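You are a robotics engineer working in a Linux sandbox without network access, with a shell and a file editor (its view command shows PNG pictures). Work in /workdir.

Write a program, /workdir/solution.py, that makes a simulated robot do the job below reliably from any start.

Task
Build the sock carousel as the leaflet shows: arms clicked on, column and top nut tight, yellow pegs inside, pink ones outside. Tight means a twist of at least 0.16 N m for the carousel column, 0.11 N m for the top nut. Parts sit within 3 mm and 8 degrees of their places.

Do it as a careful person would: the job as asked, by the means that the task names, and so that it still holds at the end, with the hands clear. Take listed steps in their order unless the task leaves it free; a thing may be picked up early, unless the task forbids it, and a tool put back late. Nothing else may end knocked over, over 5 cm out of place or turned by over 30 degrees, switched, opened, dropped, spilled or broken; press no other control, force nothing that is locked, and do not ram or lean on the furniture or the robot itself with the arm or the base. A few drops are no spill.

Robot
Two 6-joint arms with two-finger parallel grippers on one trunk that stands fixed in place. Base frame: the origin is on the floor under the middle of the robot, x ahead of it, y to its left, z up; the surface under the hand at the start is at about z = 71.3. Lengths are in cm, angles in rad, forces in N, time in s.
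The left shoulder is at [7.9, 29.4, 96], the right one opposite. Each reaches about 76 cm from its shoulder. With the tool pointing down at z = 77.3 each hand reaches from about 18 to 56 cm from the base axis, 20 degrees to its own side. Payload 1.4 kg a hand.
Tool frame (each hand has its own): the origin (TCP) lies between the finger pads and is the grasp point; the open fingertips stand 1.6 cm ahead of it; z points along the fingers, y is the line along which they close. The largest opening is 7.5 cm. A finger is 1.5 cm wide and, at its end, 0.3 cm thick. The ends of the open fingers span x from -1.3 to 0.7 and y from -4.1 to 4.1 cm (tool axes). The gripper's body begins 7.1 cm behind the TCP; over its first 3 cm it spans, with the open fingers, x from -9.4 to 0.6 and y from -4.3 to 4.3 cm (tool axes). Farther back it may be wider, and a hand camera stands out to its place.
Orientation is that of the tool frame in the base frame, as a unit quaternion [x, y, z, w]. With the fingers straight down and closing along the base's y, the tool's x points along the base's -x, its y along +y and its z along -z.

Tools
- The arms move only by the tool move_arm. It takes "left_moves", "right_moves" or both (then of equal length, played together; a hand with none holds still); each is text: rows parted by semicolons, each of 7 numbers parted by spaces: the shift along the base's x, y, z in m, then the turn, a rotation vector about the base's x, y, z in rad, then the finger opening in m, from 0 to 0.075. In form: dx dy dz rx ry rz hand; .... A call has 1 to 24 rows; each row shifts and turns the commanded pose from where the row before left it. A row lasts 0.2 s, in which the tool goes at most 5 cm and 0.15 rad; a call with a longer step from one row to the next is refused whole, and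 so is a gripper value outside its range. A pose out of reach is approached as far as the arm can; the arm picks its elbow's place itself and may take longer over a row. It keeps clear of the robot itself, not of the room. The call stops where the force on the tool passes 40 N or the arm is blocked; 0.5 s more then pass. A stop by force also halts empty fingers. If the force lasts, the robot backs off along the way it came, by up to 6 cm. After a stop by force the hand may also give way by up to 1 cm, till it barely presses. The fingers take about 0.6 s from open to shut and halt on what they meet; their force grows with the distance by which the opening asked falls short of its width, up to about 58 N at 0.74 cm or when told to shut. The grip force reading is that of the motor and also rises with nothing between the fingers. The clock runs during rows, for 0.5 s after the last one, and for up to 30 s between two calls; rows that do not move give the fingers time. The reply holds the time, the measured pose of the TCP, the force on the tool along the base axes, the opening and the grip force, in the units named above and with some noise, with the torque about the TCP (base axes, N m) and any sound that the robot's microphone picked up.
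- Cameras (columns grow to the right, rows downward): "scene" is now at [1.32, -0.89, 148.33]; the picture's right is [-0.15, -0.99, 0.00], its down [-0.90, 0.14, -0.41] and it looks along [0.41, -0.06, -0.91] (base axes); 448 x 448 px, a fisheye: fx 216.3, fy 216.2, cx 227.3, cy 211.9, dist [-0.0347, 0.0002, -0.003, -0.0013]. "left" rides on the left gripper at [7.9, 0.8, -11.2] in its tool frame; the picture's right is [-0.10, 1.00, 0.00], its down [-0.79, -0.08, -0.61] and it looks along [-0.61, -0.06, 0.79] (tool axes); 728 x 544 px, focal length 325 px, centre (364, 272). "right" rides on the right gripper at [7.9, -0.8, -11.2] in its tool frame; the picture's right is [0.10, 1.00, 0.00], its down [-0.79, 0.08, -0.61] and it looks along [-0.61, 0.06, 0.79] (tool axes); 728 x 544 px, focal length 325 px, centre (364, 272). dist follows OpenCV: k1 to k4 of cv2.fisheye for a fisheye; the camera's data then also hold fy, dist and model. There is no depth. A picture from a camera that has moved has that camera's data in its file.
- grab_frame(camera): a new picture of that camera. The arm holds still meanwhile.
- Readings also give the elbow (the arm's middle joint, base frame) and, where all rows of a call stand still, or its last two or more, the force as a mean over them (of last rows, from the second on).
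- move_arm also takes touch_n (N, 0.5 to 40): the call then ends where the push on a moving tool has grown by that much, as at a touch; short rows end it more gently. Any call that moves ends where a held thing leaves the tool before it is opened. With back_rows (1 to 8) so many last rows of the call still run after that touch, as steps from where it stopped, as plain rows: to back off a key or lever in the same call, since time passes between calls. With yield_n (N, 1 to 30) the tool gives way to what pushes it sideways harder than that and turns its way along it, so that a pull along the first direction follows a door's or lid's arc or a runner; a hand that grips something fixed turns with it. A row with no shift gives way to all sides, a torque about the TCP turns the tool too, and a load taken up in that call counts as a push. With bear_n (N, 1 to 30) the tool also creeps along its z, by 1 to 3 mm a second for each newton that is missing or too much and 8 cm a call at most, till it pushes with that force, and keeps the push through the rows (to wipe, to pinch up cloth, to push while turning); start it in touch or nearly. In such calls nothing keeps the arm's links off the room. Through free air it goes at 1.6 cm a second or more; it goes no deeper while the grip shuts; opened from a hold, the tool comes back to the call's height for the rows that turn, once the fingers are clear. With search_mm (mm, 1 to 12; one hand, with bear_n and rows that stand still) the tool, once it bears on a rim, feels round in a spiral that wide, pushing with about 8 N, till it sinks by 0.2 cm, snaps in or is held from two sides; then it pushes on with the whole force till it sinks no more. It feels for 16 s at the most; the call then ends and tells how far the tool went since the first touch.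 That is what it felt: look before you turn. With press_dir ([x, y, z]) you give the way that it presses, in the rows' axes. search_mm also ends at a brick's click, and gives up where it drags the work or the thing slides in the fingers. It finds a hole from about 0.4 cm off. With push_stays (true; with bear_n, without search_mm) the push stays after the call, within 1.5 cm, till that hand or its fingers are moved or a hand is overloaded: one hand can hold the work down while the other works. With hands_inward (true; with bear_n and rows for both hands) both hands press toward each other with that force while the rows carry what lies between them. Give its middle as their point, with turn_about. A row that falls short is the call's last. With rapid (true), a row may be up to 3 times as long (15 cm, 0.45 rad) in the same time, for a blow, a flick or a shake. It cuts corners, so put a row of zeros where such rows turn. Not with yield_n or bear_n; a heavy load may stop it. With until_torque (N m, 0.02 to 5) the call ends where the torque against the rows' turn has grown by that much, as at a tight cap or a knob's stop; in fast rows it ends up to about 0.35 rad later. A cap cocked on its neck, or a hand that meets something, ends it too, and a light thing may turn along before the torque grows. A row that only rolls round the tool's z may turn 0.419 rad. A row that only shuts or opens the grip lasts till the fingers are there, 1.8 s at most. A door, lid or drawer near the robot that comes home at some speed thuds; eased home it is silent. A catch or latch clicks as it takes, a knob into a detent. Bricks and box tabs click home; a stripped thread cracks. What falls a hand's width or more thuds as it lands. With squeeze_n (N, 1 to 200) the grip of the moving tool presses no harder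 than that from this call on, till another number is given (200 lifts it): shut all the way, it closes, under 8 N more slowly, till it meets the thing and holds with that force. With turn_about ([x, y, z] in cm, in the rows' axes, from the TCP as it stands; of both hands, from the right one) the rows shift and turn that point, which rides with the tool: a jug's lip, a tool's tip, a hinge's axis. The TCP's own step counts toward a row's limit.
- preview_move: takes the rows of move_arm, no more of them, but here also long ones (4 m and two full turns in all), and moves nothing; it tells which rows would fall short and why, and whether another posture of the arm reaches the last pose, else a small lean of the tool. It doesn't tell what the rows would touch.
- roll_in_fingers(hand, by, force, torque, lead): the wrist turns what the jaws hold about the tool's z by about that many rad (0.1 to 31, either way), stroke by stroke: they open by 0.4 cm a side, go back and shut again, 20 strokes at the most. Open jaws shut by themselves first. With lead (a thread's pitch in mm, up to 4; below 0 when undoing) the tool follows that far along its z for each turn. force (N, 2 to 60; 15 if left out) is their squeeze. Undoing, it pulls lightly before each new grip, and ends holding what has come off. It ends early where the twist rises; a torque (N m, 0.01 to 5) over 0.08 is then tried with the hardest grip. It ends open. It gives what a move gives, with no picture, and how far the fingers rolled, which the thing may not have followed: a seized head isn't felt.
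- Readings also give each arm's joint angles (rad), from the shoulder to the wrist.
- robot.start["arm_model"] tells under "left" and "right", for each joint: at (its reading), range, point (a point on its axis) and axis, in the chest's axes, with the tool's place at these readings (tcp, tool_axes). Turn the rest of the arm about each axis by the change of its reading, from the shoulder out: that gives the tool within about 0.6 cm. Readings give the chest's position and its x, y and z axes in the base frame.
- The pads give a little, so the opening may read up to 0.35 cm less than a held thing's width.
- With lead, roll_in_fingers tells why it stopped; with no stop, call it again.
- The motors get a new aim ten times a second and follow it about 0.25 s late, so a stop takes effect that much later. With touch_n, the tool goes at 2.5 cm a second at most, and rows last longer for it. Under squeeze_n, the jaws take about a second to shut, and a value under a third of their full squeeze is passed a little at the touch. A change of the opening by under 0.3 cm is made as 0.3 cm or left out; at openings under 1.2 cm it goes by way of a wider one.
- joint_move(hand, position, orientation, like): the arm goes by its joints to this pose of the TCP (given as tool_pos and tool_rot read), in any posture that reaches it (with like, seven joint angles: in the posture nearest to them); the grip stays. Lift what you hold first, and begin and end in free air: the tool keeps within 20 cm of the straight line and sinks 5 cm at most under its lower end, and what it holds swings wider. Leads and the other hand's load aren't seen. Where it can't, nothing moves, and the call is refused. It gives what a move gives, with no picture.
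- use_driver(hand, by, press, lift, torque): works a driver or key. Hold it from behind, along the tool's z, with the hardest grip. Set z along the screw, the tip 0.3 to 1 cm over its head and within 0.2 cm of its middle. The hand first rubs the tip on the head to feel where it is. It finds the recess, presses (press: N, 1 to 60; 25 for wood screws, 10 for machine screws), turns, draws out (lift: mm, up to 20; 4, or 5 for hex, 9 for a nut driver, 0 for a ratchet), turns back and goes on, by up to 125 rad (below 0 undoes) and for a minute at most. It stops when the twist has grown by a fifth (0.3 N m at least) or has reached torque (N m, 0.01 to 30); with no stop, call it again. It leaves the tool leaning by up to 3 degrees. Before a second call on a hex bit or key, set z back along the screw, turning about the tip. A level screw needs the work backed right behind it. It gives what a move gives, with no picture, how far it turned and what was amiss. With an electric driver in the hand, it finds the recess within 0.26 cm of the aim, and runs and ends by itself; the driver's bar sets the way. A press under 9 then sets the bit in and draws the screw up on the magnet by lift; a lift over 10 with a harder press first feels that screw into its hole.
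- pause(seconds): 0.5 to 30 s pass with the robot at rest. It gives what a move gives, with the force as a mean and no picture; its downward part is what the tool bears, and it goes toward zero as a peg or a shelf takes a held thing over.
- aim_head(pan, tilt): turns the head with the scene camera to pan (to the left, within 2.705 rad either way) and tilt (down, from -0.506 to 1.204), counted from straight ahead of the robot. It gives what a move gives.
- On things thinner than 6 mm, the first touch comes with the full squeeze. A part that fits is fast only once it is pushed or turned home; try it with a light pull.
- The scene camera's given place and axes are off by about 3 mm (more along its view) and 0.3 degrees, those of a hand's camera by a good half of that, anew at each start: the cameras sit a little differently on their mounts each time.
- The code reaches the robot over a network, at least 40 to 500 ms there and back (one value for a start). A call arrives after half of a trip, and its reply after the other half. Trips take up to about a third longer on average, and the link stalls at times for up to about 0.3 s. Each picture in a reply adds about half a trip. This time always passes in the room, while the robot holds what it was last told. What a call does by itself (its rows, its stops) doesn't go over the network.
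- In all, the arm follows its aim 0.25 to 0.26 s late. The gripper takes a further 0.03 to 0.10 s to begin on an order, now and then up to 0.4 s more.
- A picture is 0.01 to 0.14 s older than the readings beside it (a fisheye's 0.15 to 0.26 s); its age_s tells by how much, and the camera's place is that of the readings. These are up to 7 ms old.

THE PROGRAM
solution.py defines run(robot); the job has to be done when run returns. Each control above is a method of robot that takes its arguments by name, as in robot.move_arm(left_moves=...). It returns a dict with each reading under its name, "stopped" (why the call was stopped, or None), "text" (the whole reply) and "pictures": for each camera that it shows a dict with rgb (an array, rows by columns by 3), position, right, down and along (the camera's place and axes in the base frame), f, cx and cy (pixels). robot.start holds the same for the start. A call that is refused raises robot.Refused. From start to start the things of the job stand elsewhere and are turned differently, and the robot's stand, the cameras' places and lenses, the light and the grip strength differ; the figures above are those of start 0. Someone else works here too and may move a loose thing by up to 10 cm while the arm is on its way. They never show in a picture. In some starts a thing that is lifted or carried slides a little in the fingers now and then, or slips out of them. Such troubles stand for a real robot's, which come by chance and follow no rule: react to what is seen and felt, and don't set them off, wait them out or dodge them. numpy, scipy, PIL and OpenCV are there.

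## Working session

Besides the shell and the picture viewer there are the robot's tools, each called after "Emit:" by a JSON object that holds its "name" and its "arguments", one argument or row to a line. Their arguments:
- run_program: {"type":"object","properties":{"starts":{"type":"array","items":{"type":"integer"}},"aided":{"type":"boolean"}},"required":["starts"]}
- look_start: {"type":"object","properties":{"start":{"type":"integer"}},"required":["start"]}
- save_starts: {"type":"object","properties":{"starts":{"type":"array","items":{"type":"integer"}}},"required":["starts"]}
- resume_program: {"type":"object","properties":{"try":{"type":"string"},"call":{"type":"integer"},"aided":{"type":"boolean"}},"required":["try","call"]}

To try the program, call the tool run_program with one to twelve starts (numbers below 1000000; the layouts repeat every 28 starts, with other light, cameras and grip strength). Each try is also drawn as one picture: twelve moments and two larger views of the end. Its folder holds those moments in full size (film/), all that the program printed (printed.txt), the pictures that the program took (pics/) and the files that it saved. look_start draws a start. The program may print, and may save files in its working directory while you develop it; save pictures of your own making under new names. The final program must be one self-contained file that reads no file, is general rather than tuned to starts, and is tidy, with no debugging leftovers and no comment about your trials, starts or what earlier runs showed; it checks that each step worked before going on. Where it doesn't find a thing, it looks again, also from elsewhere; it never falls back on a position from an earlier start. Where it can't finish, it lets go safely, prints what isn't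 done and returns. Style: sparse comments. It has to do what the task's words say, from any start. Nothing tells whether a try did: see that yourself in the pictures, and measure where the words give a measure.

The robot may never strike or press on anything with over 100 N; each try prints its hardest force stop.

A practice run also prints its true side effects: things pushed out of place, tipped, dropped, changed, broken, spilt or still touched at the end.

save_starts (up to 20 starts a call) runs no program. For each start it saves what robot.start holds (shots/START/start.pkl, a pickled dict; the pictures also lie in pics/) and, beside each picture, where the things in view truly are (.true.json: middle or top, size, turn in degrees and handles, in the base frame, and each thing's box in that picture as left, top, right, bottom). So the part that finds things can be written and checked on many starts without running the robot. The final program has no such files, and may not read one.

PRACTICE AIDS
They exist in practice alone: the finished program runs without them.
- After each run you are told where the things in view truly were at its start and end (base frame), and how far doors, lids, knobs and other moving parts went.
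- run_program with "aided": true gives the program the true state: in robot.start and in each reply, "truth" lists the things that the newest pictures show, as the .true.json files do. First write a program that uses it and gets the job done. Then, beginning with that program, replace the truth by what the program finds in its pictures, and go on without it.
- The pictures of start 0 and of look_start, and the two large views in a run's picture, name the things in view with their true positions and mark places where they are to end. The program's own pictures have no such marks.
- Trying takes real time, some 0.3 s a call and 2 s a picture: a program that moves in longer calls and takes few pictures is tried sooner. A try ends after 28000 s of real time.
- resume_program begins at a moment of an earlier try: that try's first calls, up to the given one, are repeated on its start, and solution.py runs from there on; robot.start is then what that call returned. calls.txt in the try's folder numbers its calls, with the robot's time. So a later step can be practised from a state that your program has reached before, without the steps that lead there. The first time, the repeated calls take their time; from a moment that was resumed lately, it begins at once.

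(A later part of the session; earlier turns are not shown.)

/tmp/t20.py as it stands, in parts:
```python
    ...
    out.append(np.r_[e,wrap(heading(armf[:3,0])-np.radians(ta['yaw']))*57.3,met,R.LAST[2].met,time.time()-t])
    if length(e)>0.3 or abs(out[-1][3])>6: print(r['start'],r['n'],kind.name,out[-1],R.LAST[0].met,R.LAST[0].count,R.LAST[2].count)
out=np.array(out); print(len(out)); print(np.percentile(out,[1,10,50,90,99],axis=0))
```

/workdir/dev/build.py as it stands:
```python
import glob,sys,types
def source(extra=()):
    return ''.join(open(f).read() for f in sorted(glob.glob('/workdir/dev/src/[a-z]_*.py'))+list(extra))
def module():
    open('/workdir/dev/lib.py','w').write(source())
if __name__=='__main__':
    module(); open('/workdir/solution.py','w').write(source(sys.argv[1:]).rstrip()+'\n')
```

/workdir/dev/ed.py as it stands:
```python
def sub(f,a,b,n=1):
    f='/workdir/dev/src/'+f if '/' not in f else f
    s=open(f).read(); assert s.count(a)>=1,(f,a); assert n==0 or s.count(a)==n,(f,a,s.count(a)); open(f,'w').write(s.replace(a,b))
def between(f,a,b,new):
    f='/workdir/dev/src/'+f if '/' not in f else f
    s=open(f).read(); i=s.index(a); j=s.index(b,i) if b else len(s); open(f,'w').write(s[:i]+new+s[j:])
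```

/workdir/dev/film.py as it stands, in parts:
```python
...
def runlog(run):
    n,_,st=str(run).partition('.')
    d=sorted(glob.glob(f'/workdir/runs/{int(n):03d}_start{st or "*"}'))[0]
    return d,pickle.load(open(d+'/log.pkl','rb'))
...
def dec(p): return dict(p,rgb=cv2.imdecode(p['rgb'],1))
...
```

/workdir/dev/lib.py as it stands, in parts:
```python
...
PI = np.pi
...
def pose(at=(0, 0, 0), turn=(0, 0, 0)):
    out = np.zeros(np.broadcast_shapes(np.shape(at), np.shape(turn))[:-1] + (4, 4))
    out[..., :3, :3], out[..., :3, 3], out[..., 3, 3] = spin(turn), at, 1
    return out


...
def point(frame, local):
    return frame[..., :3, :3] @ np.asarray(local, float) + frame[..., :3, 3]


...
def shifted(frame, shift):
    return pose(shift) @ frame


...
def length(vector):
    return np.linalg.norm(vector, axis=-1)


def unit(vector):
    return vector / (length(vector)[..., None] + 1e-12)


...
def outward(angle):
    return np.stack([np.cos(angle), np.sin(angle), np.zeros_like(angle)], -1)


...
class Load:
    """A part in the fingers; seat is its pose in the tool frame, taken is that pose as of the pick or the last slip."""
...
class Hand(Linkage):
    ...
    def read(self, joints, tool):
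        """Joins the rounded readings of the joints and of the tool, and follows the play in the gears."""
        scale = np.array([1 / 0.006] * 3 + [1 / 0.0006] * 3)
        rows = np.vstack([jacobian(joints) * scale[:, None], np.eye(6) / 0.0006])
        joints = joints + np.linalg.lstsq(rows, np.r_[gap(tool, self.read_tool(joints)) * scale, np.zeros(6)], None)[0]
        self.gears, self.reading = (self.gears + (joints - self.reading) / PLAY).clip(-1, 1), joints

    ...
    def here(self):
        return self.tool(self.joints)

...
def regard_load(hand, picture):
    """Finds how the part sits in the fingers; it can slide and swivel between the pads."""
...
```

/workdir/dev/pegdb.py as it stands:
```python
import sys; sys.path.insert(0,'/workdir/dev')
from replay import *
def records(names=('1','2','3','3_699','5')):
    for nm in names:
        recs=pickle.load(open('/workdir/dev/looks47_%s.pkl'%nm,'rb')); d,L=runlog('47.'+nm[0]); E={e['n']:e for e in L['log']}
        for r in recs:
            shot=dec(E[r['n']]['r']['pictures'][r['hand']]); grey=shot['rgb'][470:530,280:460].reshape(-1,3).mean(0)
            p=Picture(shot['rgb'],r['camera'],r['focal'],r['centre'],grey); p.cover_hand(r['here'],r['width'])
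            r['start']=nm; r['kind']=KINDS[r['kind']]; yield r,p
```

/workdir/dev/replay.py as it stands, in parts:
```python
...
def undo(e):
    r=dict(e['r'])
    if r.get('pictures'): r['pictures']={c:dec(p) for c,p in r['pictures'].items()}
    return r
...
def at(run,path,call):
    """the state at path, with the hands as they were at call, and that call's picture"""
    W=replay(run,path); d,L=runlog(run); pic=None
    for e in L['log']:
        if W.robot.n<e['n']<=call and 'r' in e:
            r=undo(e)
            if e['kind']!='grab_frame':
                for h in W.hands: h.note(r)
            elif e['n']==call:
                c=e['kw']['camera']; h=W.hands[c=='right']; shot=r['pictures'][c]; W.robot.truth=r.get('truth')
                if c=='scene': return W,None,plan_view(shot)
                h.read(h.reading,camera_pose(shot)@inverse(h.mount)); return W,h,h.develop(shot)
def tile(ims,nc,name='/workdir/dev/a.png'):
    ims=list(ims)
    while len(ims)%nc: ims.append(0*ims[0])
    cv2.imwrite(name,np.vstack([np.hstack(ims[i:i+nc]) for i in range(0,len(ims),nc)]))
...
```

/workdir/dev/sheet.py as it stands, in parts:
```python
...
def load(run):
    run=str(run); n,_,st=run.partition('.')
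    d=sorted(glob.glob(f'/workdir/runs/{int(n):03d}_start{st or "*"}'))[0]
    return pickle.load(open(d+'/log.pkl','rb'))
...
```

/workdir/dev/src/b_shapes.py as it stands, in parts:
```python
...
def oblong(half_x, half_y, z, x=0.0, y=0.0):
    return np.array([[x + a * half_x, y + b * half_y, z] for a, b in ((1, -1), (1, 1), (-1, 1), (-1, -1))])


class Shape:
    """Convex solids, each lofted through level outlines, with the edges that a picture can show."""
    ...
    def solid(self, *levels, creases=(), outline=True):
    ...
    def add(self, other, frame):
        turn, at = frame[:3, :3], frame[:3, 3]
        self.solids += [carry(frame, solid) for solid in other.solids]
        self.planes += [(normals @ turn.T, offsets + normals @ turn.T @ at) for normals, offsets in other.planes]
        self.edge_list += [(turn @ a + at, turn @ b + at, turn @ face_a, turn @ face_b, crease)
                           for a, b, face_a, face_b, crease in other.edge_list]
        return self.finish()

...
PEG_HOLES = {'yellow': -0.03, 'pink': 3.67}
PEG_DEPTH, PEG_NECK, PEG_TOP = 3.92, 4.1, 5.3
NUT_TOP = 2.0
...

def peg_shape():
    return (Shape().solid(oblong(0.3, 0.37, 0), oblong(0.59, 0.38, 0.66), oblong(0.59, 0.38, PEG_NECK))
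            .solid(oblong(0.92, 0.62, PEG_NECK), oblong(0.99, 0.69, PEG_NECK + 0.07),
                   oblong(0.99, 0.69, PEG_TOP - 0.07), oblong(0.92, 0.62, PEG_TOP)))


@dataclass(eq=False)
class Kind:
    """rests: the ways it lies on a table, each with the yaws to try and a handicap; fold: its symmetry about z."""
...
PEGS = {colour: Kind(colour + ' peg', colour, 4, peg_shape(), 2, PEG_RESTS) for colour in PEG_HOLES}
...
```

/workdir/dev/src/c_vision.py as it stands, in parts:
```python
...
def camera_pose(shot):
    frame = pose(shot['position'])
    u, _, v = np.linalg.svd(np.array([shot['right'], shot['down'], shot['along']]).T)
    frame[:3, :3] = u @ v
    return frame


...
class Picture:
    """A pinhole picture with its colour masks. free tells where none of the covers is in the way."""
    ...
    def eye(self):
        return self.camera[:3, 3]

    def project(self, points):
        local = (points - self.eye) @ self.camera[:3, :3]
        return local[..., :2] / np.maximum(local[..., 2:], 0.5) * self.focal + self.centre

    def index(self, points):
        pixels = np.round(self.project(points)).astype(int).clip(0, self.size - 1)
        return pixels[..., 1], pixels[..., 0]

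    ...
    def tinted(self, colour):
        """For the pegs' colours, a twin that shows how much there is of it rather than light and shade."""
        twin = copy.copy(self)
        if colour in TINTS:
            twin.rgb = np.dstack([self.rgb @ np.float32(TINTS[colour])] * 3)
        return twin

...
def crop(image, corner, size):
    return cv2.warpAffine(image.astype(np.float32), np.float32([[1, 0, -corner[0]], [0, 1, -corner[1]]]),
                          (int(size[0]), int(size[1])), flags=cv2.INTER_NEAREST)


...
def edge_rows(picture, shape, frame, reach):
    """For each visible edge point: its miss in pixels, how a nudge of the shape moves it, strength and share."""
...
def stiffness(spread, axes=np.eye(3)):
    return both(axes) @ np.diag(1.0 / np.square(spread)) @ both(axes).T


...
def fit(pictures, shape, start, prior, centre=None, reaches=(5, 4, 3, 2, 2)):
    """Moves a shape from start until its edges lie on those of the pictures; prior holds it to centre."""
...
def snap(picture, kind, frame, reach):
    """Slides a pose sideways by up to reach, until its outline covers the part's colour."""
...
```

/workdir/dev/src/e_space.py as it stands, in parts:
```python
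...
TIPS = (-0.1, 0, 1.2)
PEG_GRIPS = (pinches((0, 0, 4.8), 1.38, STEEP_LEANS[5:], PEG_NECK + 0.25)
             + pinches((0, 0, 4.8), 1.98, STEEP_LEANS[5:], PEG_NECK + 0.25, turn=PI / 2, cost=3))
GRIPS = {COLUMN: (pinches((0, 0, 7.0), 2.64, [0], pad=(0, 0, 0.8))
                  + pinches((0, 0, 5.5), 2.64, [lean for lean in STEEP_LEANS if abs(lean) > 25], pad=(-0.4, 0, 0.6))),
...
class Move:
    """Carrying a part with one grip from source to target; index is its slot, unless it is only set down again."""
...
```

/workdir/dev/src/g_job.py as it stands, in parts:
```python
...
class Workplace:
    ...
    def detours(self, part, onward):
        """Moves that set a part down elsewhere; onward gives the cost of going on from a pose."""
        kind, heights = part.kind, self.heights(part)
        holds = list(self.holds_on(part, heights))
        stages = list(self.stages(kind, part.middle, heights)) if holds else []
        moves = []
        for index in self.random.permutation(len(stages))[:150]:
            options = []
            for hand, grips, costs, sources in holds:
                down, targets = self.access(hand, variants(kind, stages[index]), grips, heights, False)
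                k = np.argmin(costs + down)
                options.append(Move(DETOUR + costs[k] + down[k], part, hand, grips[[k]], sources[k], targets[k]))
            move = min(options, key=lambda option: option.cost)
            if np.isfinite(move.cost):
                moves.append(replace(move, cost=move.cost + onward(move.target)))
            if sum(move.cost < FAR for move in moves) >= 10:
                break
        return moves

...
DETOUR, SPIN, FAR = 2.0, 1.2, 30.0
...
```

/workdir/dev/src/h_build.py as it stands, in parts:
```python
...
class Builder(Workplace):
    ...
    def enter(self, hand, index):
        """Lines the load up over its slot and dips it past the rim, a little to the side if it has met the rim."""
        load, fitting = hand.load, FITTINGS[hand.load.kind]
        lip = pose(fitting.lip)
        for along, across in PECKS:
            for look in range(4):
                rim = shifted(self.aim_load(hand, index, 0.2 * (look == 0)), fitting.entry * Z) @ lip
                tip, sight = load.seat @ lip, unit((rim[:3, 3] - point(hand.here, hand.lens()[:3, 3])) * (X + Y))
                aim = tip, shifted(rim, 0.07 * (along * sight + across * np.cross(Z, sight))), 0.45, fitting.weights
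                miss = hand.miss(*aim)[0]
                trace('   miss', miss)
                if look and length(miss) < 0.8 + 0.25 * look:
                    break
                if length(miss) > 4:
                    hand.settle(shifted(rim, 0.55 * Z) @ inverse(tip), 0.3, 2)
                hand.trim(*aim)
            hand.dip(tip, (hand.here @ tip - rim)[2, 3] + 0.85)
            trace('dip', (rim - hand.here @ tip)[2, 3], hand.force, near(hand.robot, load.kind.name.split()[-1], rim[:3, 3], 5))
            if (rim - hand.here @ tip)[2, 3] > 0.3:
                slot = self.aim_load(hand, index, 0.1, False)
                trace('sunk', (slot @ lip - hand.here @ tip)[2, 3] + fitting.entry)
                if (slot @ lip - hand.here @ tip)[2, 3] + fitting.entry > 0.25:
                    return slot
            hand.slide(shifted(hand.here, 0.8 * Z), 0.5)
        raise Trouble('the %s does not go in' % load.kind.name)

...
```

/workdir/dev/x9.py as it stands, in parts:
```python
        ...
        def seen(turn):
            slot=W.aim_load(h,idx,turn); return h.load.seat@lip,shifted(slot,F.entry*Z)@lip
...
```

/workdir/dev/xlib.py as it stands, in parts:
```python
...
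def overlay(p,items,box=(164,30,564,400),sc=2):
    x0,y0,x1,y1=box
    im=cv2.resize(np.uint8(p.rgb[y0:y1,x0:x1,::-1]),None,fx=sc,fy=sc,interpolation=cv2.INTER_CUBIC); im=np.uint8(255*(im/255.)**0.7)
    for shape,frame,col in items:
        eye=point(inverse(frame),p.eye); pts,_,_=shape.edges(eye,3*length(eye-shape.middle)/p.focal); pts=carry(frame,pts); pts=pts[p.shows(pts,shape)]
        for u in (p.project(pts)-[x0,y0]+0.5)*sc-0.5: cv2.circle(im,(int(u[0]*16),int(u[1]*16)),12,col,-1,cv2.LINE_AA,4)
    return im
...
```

```bash
cd /workdir; cat > /tmp/t21.py <<'E'
from pegdb import *
import replay as R
R.trace=lambda *a:None
class H: pass
want={('2',1024),('2',600),('3',515),('3_699',724),('3_699',908),('5',698),('1',624),('2',1370)}
ims=[]
for r,p in records():
    if (r['start'],r['n']) not in want: continue
    kind=r['kind']; h=H(); h.here=r['here']; h.load=Load(kind,r['seat'],r['seat'],r['w'],None)
    regard_load(h,p); held=h.here@h.load.seat
    c=p.project(point(held,kind.shape.middle)).astype(int); box=(c[0]-45,c[1]-70,c[0]+45,c[1]+70)
    im=overlay(p,[(kind.shape,held,(255,0,0))],box,5); cv2.putText(im,'%s %d w%.1f l%.0f'%(r['start'],r['n'],r['w'],r['lean']*57.3),(5,25),0,0.8,(255,255,0),2); ims.append(im)
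    print([x for x in r['truth'] if 'peg' in x['name'] and length(np.array(x['centre'])-held[:3,3])<4 and x['centre'][2]>84], point(held,kind.shape.middle))
tile(ims,3)
E
dev/py /tmp/t21.py
```

```text
[{'name': 'yellow sock peg', 'centre': [32.1, 5.5, 90.0], 'size': [2.0, 1.4, 5.3], 'yaw': 5.0, 'tilt': 2, 'foot_top_z': [87.3, 92.7]}] [32.51  5.52 89.91]
[{'name': 'yellow sock peg', 'centre': [27.2, 22.1, 90.2], 'size': [2.0, 1.4, 5.3], 'yaw': -78.0, 'tilt': 1, 'foot_top_z': [87.5, 92.9]}] [27.62 22.08 89.98]
[{'name': 'yellow sock peg', 'centre': [34.6, -12.2, 90.1], 'size': [2.0, 1.4, 5.3], 'yaw': 58.0, 'tilt': 1, 'foot_top_z': [87.4, 92.7]}] [ 34.21 -12.06  89.96]
[{'name': 'pink sock peg', 'centre': [31.8, -14.6, 89.8], 'size': [2.0, 1.4, 5.3], 'yaw': 53.0, 'tilt': 1, 'foot_top_z': [87.2, 92.5]}] [ 31.24 -14.74  90.04]
[{'name': 'yellow sock peg', 'centre': [42.4, -11.0, 85.7], 'size': [2.0, 1.4, 5.3], 'yaw': 144.0, 'tilt': 2, 'foot_top_z': [83.0, 88.4]}, {'name': 'pink sock peg', 'centre': [45.6, -13.1, 90.4], 'size': [2.0, 1.4, 5.3], 'yaw': 144.0, 'tilt': 1, 'foot_top_z': [87.7, 93.0]}] [ 45.06 -13.17  90.1 ]
[{'name': 'yellow sock peg', 'centre': [33.5, -25.0, 90.2], 'size': [2.0, 1.4, 5.3], 'yaw': -118.0, 'tilt': 1, 'foot_top_z': [87.5, 92.8]}] [ 33.45 -24.77  90.16]
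```

View /workdir/dev/a.png

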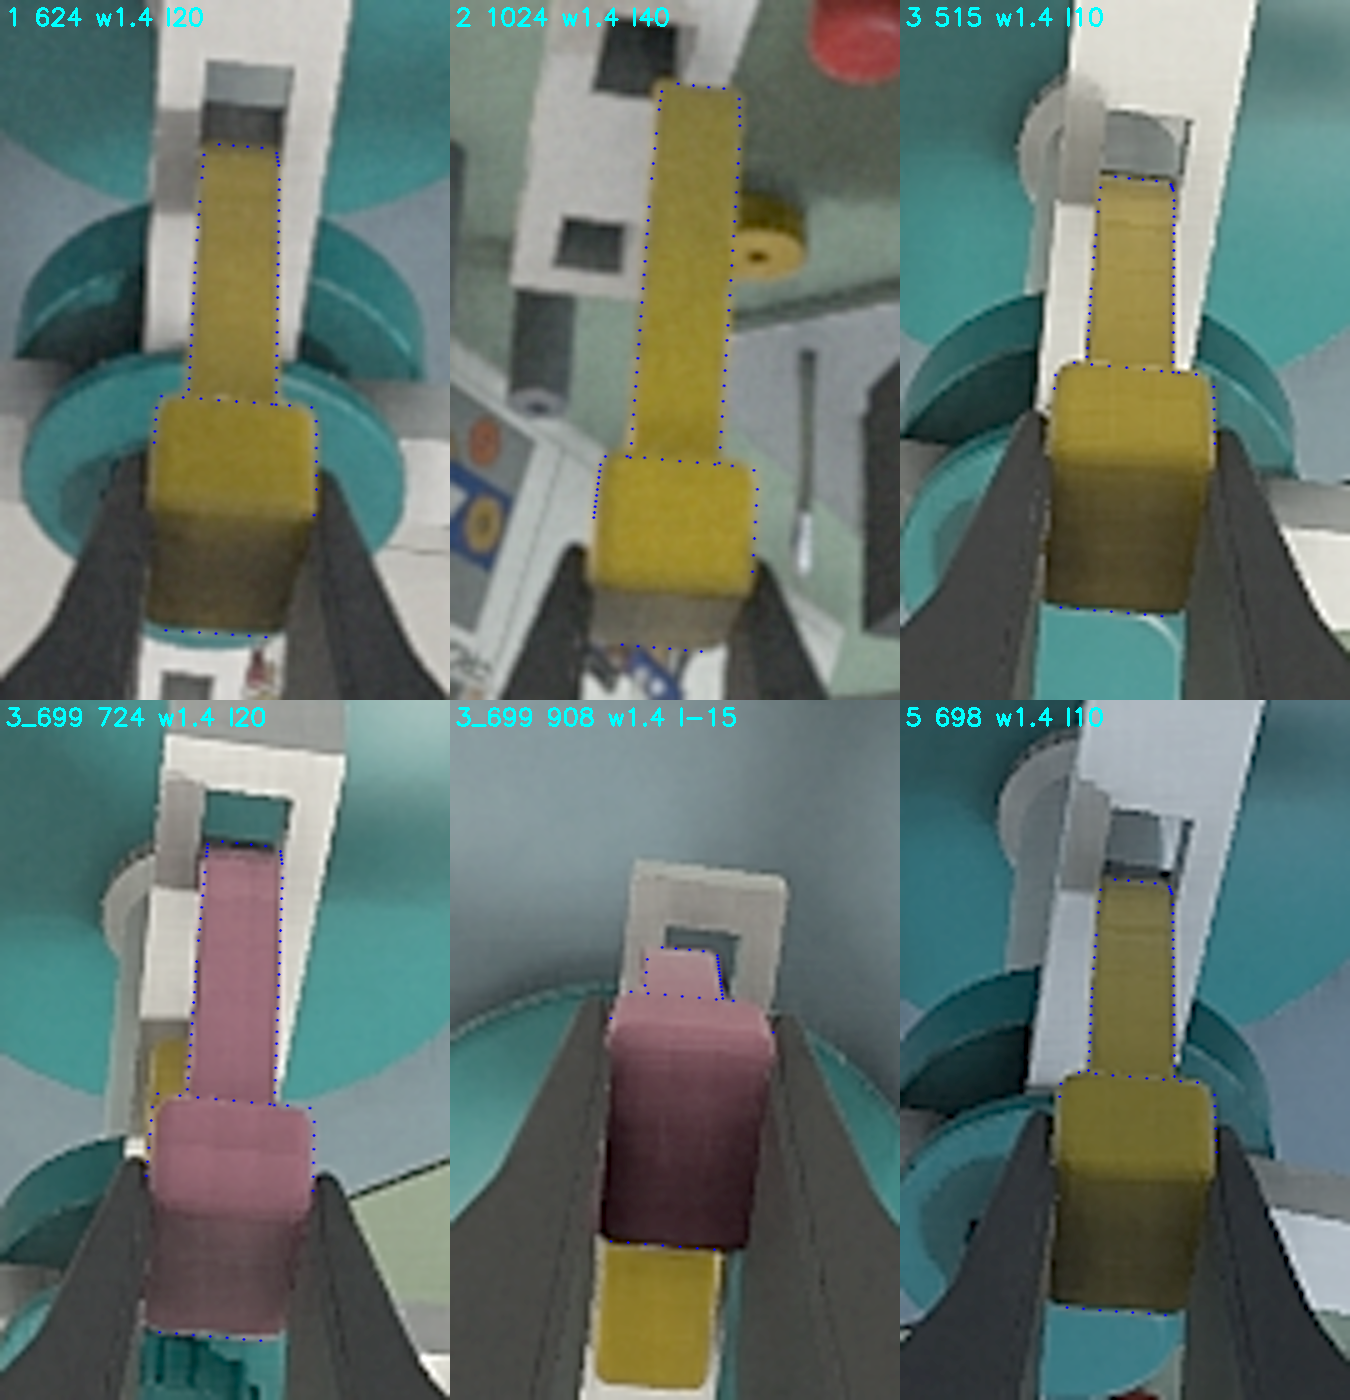

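```bash
cd /workdir; cat > /tmp/t22.py <<'E'
from pegdb import *
import replay as R
from scipy.optimize import least_squares
R.trace=lambda *a:None
class H: pass
def rounded(hx,hy,r,z):
    return np.array([[a*(hx-r),b*(hy-r),z]+r*outward(np.array(t+k*PI/2)) for k,(a,b) in enumerate(((1,1),(-1,1),(-1,-1),(1,-1))) for t in (0.2,PI/4,PI/2-0.2)])
def shape(q):
    hx,hy,neck,r,sx,sy,tx,tl=q[:8]; ty=sy-0.01
    lv=[(r*(1-np.sin(a)),r*(1-np.cos(a))) for a in (0.2,PI/4,PI/2-0.2)]
    levels=[rounded(hx-i,hy-i,max(r-i,0.02),neck+d) for i,d in lv]+[rounded(hx-i,hy-i,max(r-i,0.02),5.3-d) for i,d in lv[::-1]]
    return Shape().solid(oblong(tx,ty,0),oblong(sx,sy,tl),oblong(sx,sy,neck+0.02)).solid(*levels)
D=[];seen={}
for r,p in records():
    key=(r['start'],r['load'],r['index']); seen[key]=seen.get(key,0)+1
    if seen[key] not in (1,3,6): continue
    kind=r['kind']; h=H(); h.here=r['here']; h.load=Load(kind,r['seat'],r['seat'],r['w'],None)
    if regard_load(h,p)<0.75: continue
    D.append((r,p.tinted(kind.colour),h.here@h.load.seat))
print(len(D),[(d[0]['w'],round(d[0]['lean']*57.3)) for d in D])
q=np.array([1.0,0.7,3.95,0.2,0.59,0.38,0.3,0.66])
def rows(q,frames):
    S=shape(q); N=np.zeros((8,8)); g=np.zeros(8); out=[]; tot=0; cnt=0
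    for (r,p,_),f in zip(D,frames):
        prior=stiffness([0.3,0.06,0.3,0.02,0.03,0.02],r['here'][:3,:3])
        res=fit([p],S,f,prior,reaches=(3,2,2)); out.append(res.frame)
        miss,J,st,sh=edge_rows(p,S,res.frame,2); w=sh*np.minimum(st/25,1)
        tot+=(w*np.minimum(miss**2,1)).sum(); cnt+=w.sum()
    return tot/cnt,out
fr=[d[2] for d in D]; best,fr=rows(q,fr); print(best)
for step in (0.06,0.03,0.015):
    for k in range(8):
        for s in (1,-1):
            moved=False
            while True:
                t=q.copy(); t[k]+=s*step*(3 if k==7 else 1); c,f=rows(t,fr)
                if c<best-1e-4: best,q,moved=c,t,True
                else: break
            if moved: break
    best,fr=rows(q,fr); print(step,q,best,flush=True)
E
time dev/py /tmp/t22.py
```

```text
51 [(np.float64(1.38), 20), (np.float64(1.38), 20), (np.float64(1.38), 20), (np.float64(1.38), 30), (np.float64(1.38), 30), (np.float64(1.38), 30), (np.float64(1.38), 30), (np.float64(1.38), 30), (np.float64(1.38), -30), (np.float64(1.38), -30), (np.float64(1.38), 20), (np.float64(1.38), 20), (np.float64(1.38), 20), (np.float64(1.38), 20), (np.float64(1.38), 20), (np.float64(1.38), 20), (np.float64(1.38), 20), (np.float64(1.38), 40), (np.float64(1.38), 40), (np.float64(1.38), 40), (np.float64(1.38), 40), (np.float64(1.38), 40), (np.float64(1.38), 40), (np.float64(1.98), 40), (np.float64(1.38), 10), (np.float64(1.38), 10), (np.float64(1.38), 30), (np.float64(1.38), 30), (np.float64(1.38), 20), (np.float64(1.38), 20), (np.float64(1.38), 20), (np.float64(1.38), 30), (np.float64(1.38), 0), (np.float64(1.38), 0), (np.float64(1.38), 10), (np.float64(1.38), 10), (np.float64(1.38), 10), (np.float64(1.38), 10), (np.float64(1.38), -15), (np.float64(1.38), 10), (np.float64(1.38), 10), (np.float64(1.38),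 10), (np.float64(1.38), 10), (np.float64(1.38), 10), (np.float64(1.38), 10), (np.float64(1.38), 10), (np.float64(1.38), 10), (np.float64(1.38), 10), (np.float64(1.38), 10), (np.float64(1.38), 10), (np.float64(1.38), 10)]
0.121911131713897
0.06 [0.94 0.7  3.95 0.2  0.59 0.38 0.3  0.66] 0.10580009798194745
0.03 [0.97 0.7  3.98 0.2  0.59 0.38 0.24 0.75] 0.08814061789805867
0.015 [0.98 0.7  4.01 0.2  0.57 0.38 0.23 0.75] 0.08465099413824725
real	0m20.727s
user	0m19.697s
sys	0m0.758s
```

```bash
cd /workdir; cat > /tmp/t23.py <<'E'
from replay import *
out=[]
for run in ('47.1','47.2','47.3','47.5'):
    d,L=runlog(run)
    for e in L['log']:
        if e['kind']!='grab_frame' or e['kw']['camera']=='scene': continue
        sh=e['r']['pictures'][e['kw']['camera']]; cam=camera_pose(sh)
        for x in e['r'].get('truth') or []:
            if 'sock peg' in x['name'] and x['tilt']<3:
                c=np.array(x['centre']); v=c-cam[:3,3]; loc=v@cam[:3,:3]
                if loc[2]<5 or abs(loc[0]/loc[2])>0.8 or not -0.65<loc[1]/loc[2]<-0.05: continue
                side=abs(unit(v)@outward(np.radians(x['yaw'])+PI/2))
                out.append((side/loc[2]*10,run,e['n'],x,loc,sh))
out.sort(key=lambda o:-o[0]); ims=[]; used=set()
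for s,run,n,x,loc,sh in out:
    key=(run,tuple(np.round(x['centre'],0)))
    if key in used: continue
    used.add(key); sh=dec(sh); u=(loc[:2]/loc[2]*sh['f']+[sh['cx'],sh['cy']]).astype(int)
    im=cv2.resize(crop(sh['rgb'],u-[60,80],(120,160))[...,::-1].astype(np.uint8),None,fx=4,fy=4,interpolation=cv2.INTER_CUBIC); cv2.putText(im,'%s %d'%(run,n),(5,25),0,0.8,(255,255,0),2); ims.append(im); print(s,x['centre'],loc)
    if len(ims)==6: break
tile(ims,3)
E
time dev/py /tmp/t23.py
```

```text
1.300882995363363 [55.9, 1.8, 76.6] [ 4.44 -0.73  5.97]
1.0332746050319583 [60.3, -16.3, 76.6] [-0.2  -3.02  7.66]
0.6835019878997355 [58.4, -25.0, 76.6] [-6.3  -6.63 11.13]
0.5826292348721465 [22.8, 16.0, 90.0] [ 0.84 -3.55 15.38]
0.5762441191443883 [22.5, 16.3, 91.2] [ 0.85 -3.5  15.36]
0.5699569823084323 [46.9, -22.4, 76.6] [-4.14 -7.33 13.64]
real	0m1.258s
user	0m1.014s
sys	0m0.210s
```

View /workdir/dev/a.png

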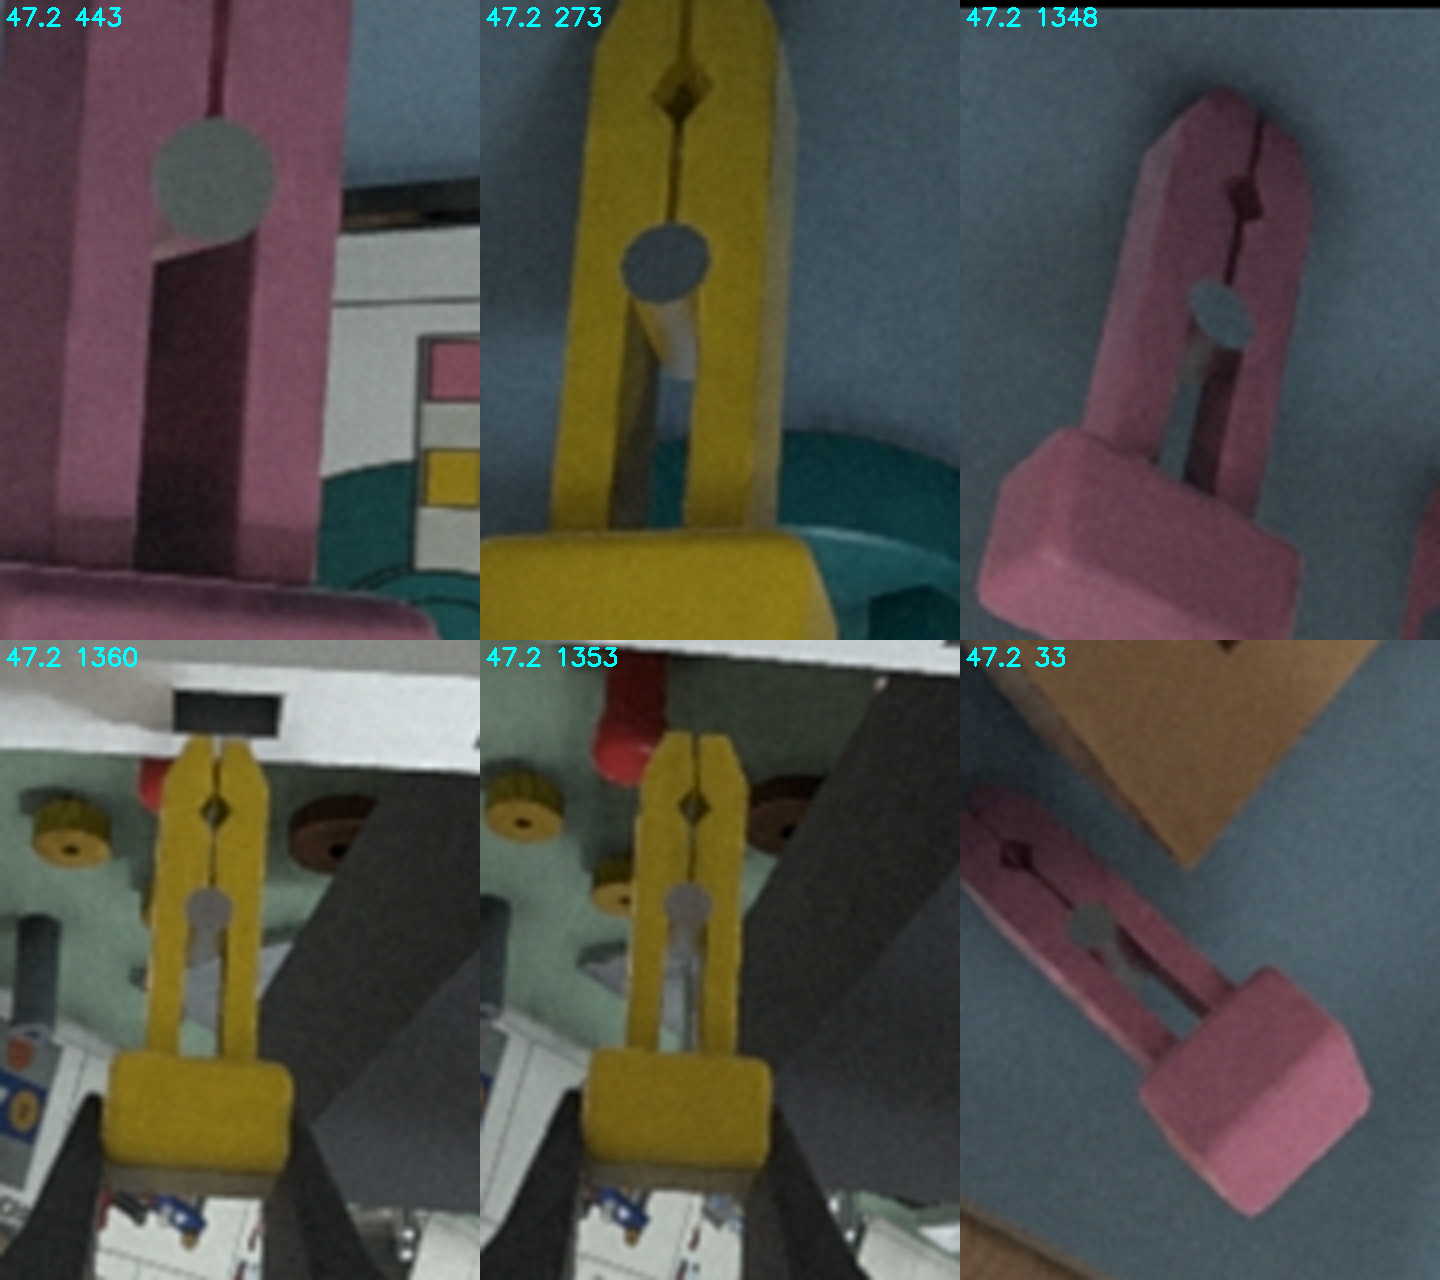

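```bash
cd /workdir; python3 - <<'E'
s=open('/tmp/t22.py').read()
a=s.index("print(len(D)")
new='''
n0=len(D); used={}
for run in ('47.1','47.2','47.3','47.5'):
    d,L=runlog(run)
    for e in L['log']:
        if e['kind']!='grab_frame' or e['kw']['camera']=='scene': continue
        sh=e['r']['pictures'][e['kw']['camera']]; cam=camera_pose(sh); p=None
        for x in e['r'].get('truth') or []:
            if 'sock peg' in x['name'] and x['tilt']<3 and x['centre'][2]<77:
                c=np.array(x['centre']); loc=(c-cam[:3,3])@cam[:3,:3]
                if not 7<loc[2]<17 or abs(loc[0]/loc[2])>0.8 or not -0.6<loc[1]/loc[2]<-0.15: continue
                if p is None:
                    s=dec(sh); p=Picture(s['rgb'],cam,s['f'],(s['cx']-0.5,s['cy']-0.5),s['rgb'][470:530,280:460].reshape(-1,3).mean(0))
                kind=PEGS[x['name'].split()[0]]; f=snap(p,kind,pose(c-2.65*Z,np.radians(x['yaw'])*Z),2); t=p.tinted(kind.colour)
                res=fit([t],kind.shape,f,stiffness([1,1,1,0.06,0.06,0.06]),reaches=(8,6,4,3,2,2))
                if res.met>0.75: D.append((dict(here=np.eye(4),w=0,lean=0),t,res.frame))
print(n0,len(D))
'''
s=s[:a]+new+s[s.index("q=np.array"):]
s=s.replace("prior=stiffness([0.3,0.06,0.3,0.02,0.03,0.02],r['here'][:3,:3])","prior=stiffness([0.3,0.3,0.3,0.03,0.03,0.03])")
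open('/tmp/t24.py','w').write(s)
E
time dev/py /tmp/t24.py
```

```text
51 111
0.11770189718882443
0.06 [1.   0.7  4.01 0.2  0.59 0.38 0.24 0.66] 0.08715826060909178
0.03 [1.   0.7  4.01 0.2  0.59 0.38 0.27 0.66] 0.08664004239158914
0.015 [1.   0.7  4.01 0.22 0.59 0.38 0.26 0.66] 0.08558023511238799
real	0m32.184s
user	0m30.818s
sys	0m1.032s
```

```bash
cd /workdir; cat > /tmp/e2.py <<'E'
import sys; sys.path.insert(0,'/workdir/dev')
from ed import *
sub('b_shapes.py',"PEG_DEPTH, PEG_NECK, PEG_TOP = 3.92, 4.1, 5.3","PEG_NECK, PEG_TOP = 4.0, 5.3")
between('b_shapes.py',"def peg_shape","@dataclass(eq=False)\nclass Kind",'''def rounded_box(half, radius, z):
    """The level outlines of a box with rounded edges whose middle is at height z."""
    polar, around = np.radians(np.mgrid[15:180:30, 15:360:30])
    ball = np.sin(polar)[..., None] * outward(around) - np.cos(polar)[..., None] * Z
    return radius * ball + np.sign(ball) * np.subtract(half, radius) + z * Z


def peg_shape():
    return (Shape().solid(oblong(0.26, 0.37, 0), oblong(0.59, 0.38, 0.66), oblong(0.59, 0.38, PEG_NECK + 0.02))
            .solid(*rounded_box((1.0, 0.7, 0.65), 0.21, (PEG_NECK + PEG_TOP) / 2)))


''')
sub('h_build.py',"PEG_DEPTH","PEG_NECK",0)
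sub('e_space.py',"PEG_NECK + 0.25","PEG_NECK + 0.35",0)
E
python3 /tmp/e2.py; sed -i 's/    if length(e)>0.3 or/    if length(e)>0.35 or/' /tmp/t20.py; (dev/py /tmp/t20.py 1 2 > /tmp/o1.txt 2>&1 & dev/py /tmp/t20.py 3 3_699 5 > /tmp/o2.txt 2>&1; wait); tail -n 14 /tmp/o1.txt /tmp/o2.txt
```

```text
==> /tmp/o1.txt <==
1 676 yellow peg [ 0.41 -0.07 -0.13 -0.24  0.97  0.91  0.21] 0.5892857142857143 55.0 81.0
1 681 yellow peg [ 0.4  -0.01 -0.12 -0.14  0.95  0.92  0.21] 0.6071428571428571 55.0 80.0
1 806 yellow peg [-0.   -0.   -0.42 -0.02  0.91  0.97  0.4 ] 0.8022768588924094 124.07554029126403 35.0
1 813 yellow peg [-0.04  0.01 -0.4  -0.01  0.91  0.94  0.24] 0.7559593401292779 132.56485659009212 35.0
1 818 yellow peg [-0.04  0.01 -0.41  0.    0.9   0.94  0.24] 0.7656545936465476 129.56915378335646 35.0
1 823 yellow peg [-0.05 -0.01 -0.38 -0.08  0.9   0.88  0.24] 0.7434128333155197 130.5672793091167 35.0
2 967 yellow peg [ 0.29  0.04 -0.2   0.17  0.91  0.95  0.22] 0.6181818181818182 54.0 76.0
2 978 yellow peg [ 0.29  0.05 -0.21  0.11  0.94  0.93  0.22] 0.7094242571726501 50.0 79.0
172
[[-0.11 -0.08 -0.4  -0.75  0.84  0.71  0.2 ]
 [-0.05 -0.05 -0.18 -0.53  0.89  0.79  0.21]
 [ 0.1   0.01 -0.11  0.02  0.94  0.92  0.24]
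 [ 0.23  0.06 -0.04  0.42  0.97  0.97  0.39]
 [ 0.32  0.11  0.02  0.82  0.98  0.99  0.4 ]]

==> /tmp/o2.txt <==
3_699 724 pink peg [ 0.3   0.09  0.17 -0.26  0.87  0.96  0.27] 0.7922987769271856 98.81406025451894 47.0
3_699 770 pink peg [-0.31 -0.11  0.28 -0.2   0.95  0.99  0.29] 0.0 0.0 70.0
147
[[-0.12 -0.1  -0.22 -0.94  0.83  0.89  0.19]
 [-0.07 -0.05 -0.15 -0.34  0.92  0.92  0.25]
 [ 0.   -0.   -0.08 -0.02  0.98  0.96  0.28]
 [ 0.08  0.06 -0.01  0.4   0.98  0.99  0.42]
 [ 0.25  0.1   0.17  0.58  0.98  0.99  0.45]]
```

```bash
cd /workdir; cat > /tmp/e3.py <<'E'
import sys; sys.path.insert(0,'/workdir/dev')
from ed import *
between('h_build.py',"PECKS = ","SWEEP","""# offsets along and across the line of sight, in tolerances
PECKS = [(0, 0), (0, 0), (1, 0), (-1, 0), (0, 1.2), (0, -1.2), (2, 0), (-2, 0), (1, 1.2), (-1, -1.2), (1, -1.2), (-1, 1.2),
         (3, 0), (-3, 0)]
""")
sub('h_build.py',"        for along, across in PECKS:","        for peck in PECKS:")
sub('h_build.py',"""                aim = tip, shifted(rim, 0.07 * (along * sight + across * np.cross(Z, sight))), 0.45, fitting.weights
""","""                ways = np.array([sight, np.cross(Z, sight)])
                offset = peck / length(ways @ rim[:3, :2] @ fitting.weights[:2, :2]) @ ways
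                aim = tip, shifted(rim, offset), 0.45, fitting.weights
""")
sub('h_build.py',"+ fitting.entry > 0.25:","+ fitting.entry > 0.3:")
sub('e_space.py',"""turn=PI / 2, cost=3))
""","""turn=PI / 2, cost=2.5))
PEG_GRIPS.costs += np.minimum(4 * (PEG_GRIPS.leans - 0.25) ** 2, 2.5)
""")
sub('g_job.py',"Move(DETOUR + costs[k] + down[k], part","Move(fee + costs[k] + down[k], part")
sub('g_job.py',"""        moves = []
        for index in self.random""","""        moves, fee = [], DETOUR + 3 * (kind in PEGS.values())
        for index in self.random""")
E
python3 /tmp/e3.py; grep "== state" runs/047_start2/printed.txt | cut -c1-80; dev/go 47.2 295 "for _ in range(4): W.attempt(W.next_step); checkpoint(W)"
```

```text
== state 44 t=100 cpu=18 []
== state 62 t=129 cpu=21 []
== state 200 t=356 cpu=39 [('column', 0)]
== state 265 t=469 cpu=40 [('column', 0)]
== state 295 t=515 cpu=43 [('hub', 0)]
== state 329 t=568 cpu=46 [('arm', 2)]
== state 362 t=612 cpu=50 [('arm', 1)]
== state 409 t=675 cpu=56 [('arm', 3)]
== state 436 t=718 cpu=59 [('arm', 0)]
== state 545 t=933 cpu=64 [('nut', 0)]
== state 588 t=991 cpu=68 [('yellow peg', 3)]
== state 896 t=1373 cpu=91 [('yellow peg', 0)]
== state 1370 t=1967 cpu=124 [('yellow peg', 2)]
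runs/047_start2
```

Emit:
{"name": "resume_program", "arguments": {
  "try": "047_start2",
  "call": 295,
  "aided": true
}}

```text
start 2: the program ran to its end; ended at 769 s after 201 calls; force stops 0; side effects: none; picture: runs/048_start2/film.png
truly, at the start (base frame, cm): weighted carousel foot middle [28.6, 16.6, 75.8], turned -42.0 degrees; carousel hub middle [68.2, -13.9, 75.1], turned 139.0 degrees; carousel arm middle [33.2, -7.7, 74.5], turned 118.0 degrees; carousel arm middle [38.7, -3.7, 74.5], turned 114.0 degrees; carousel arm middle [43.9, 0.0, 74.5], turned -42.0 degrees; carousel arm middle [44.2, 5.4, 74.5], turned -43.0 degrees; yellow sock peg middle [39.6, -12.7, 76.6], turned 122.0 degrees; yellow sock peg middle [52.8, 4.4, 76.6], turned 142.0 degrees; yellow sock peg middle [60.3, -16.3, 76.6], turned -68.0 degrees; yellow sock peg middle [56.6, -20.5, 76.6], turned 108.0 degrees; pink sock peg middle [46.9, -22.4, 76.6], turned -145.0 degrees; pink sock peg middle [55.9, 1.8, 76.6], turned -89.0 degrees; pink sock peg middle [62.7, -22.4, 76.6], turned 139.0 degrees; pink sock peg middle [58.4, -25.0, 76.6], turned -119.0 degrees; carousel column middle [43.2, 19.7, 75.6], turned -53.0 degrees; top nut middle [66.2, -1.9, 75.0], turned 133.0 degrees
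truly, at the end (base frame, cm): weighted carousel foot middle [28.5, 16.6, 75.8], turned -41.0 degrees; carousel hub middle [28.5, 16.7, 85.8], turned -170.0 degrees; carousel arm middle [27.5, 22.5, 86.4], turned 100.0 degrees; carousel arm middle [22.6, 15.6, 86.4], turned -170.0 degrees; carousel arm middle [29.6, 10.8, 86.4], turned -78.0 degrees; carousel arm middle [34.4, 17.6, 86.4], turned 9.0 degrees; yellow sock peg middle [52.8, 4.4, 76.6], turned 142.0 degrees; yellow sock peg middle [60.3, -16.3, 76.6], turned -68.0 degrees; yellow sock peg middle [56.6, -20.5, 76.6], turned 108.0 degrees; pink sock peg middle [55.9, 1.8, 76.6], turned -89.0 degrees; pink sock peg middle [62.7, -22.4, 76.6], turned 139.0 degrees; pink sock peg middle [58.4, -25.0, 76.6], turned -119.0 degrees; carousel column middle [28.5, 16.6, 82.1], turned 102.0 degrees; top nut middle [66.2, -1.9, 75.0], turned 133.0 degrees; crank grip middle [20.5, 33.9, 75.7], turned 135.0 degrees; thumb nut middle [22.8, 40.8, 74.7], turned 135.0 degrees
```

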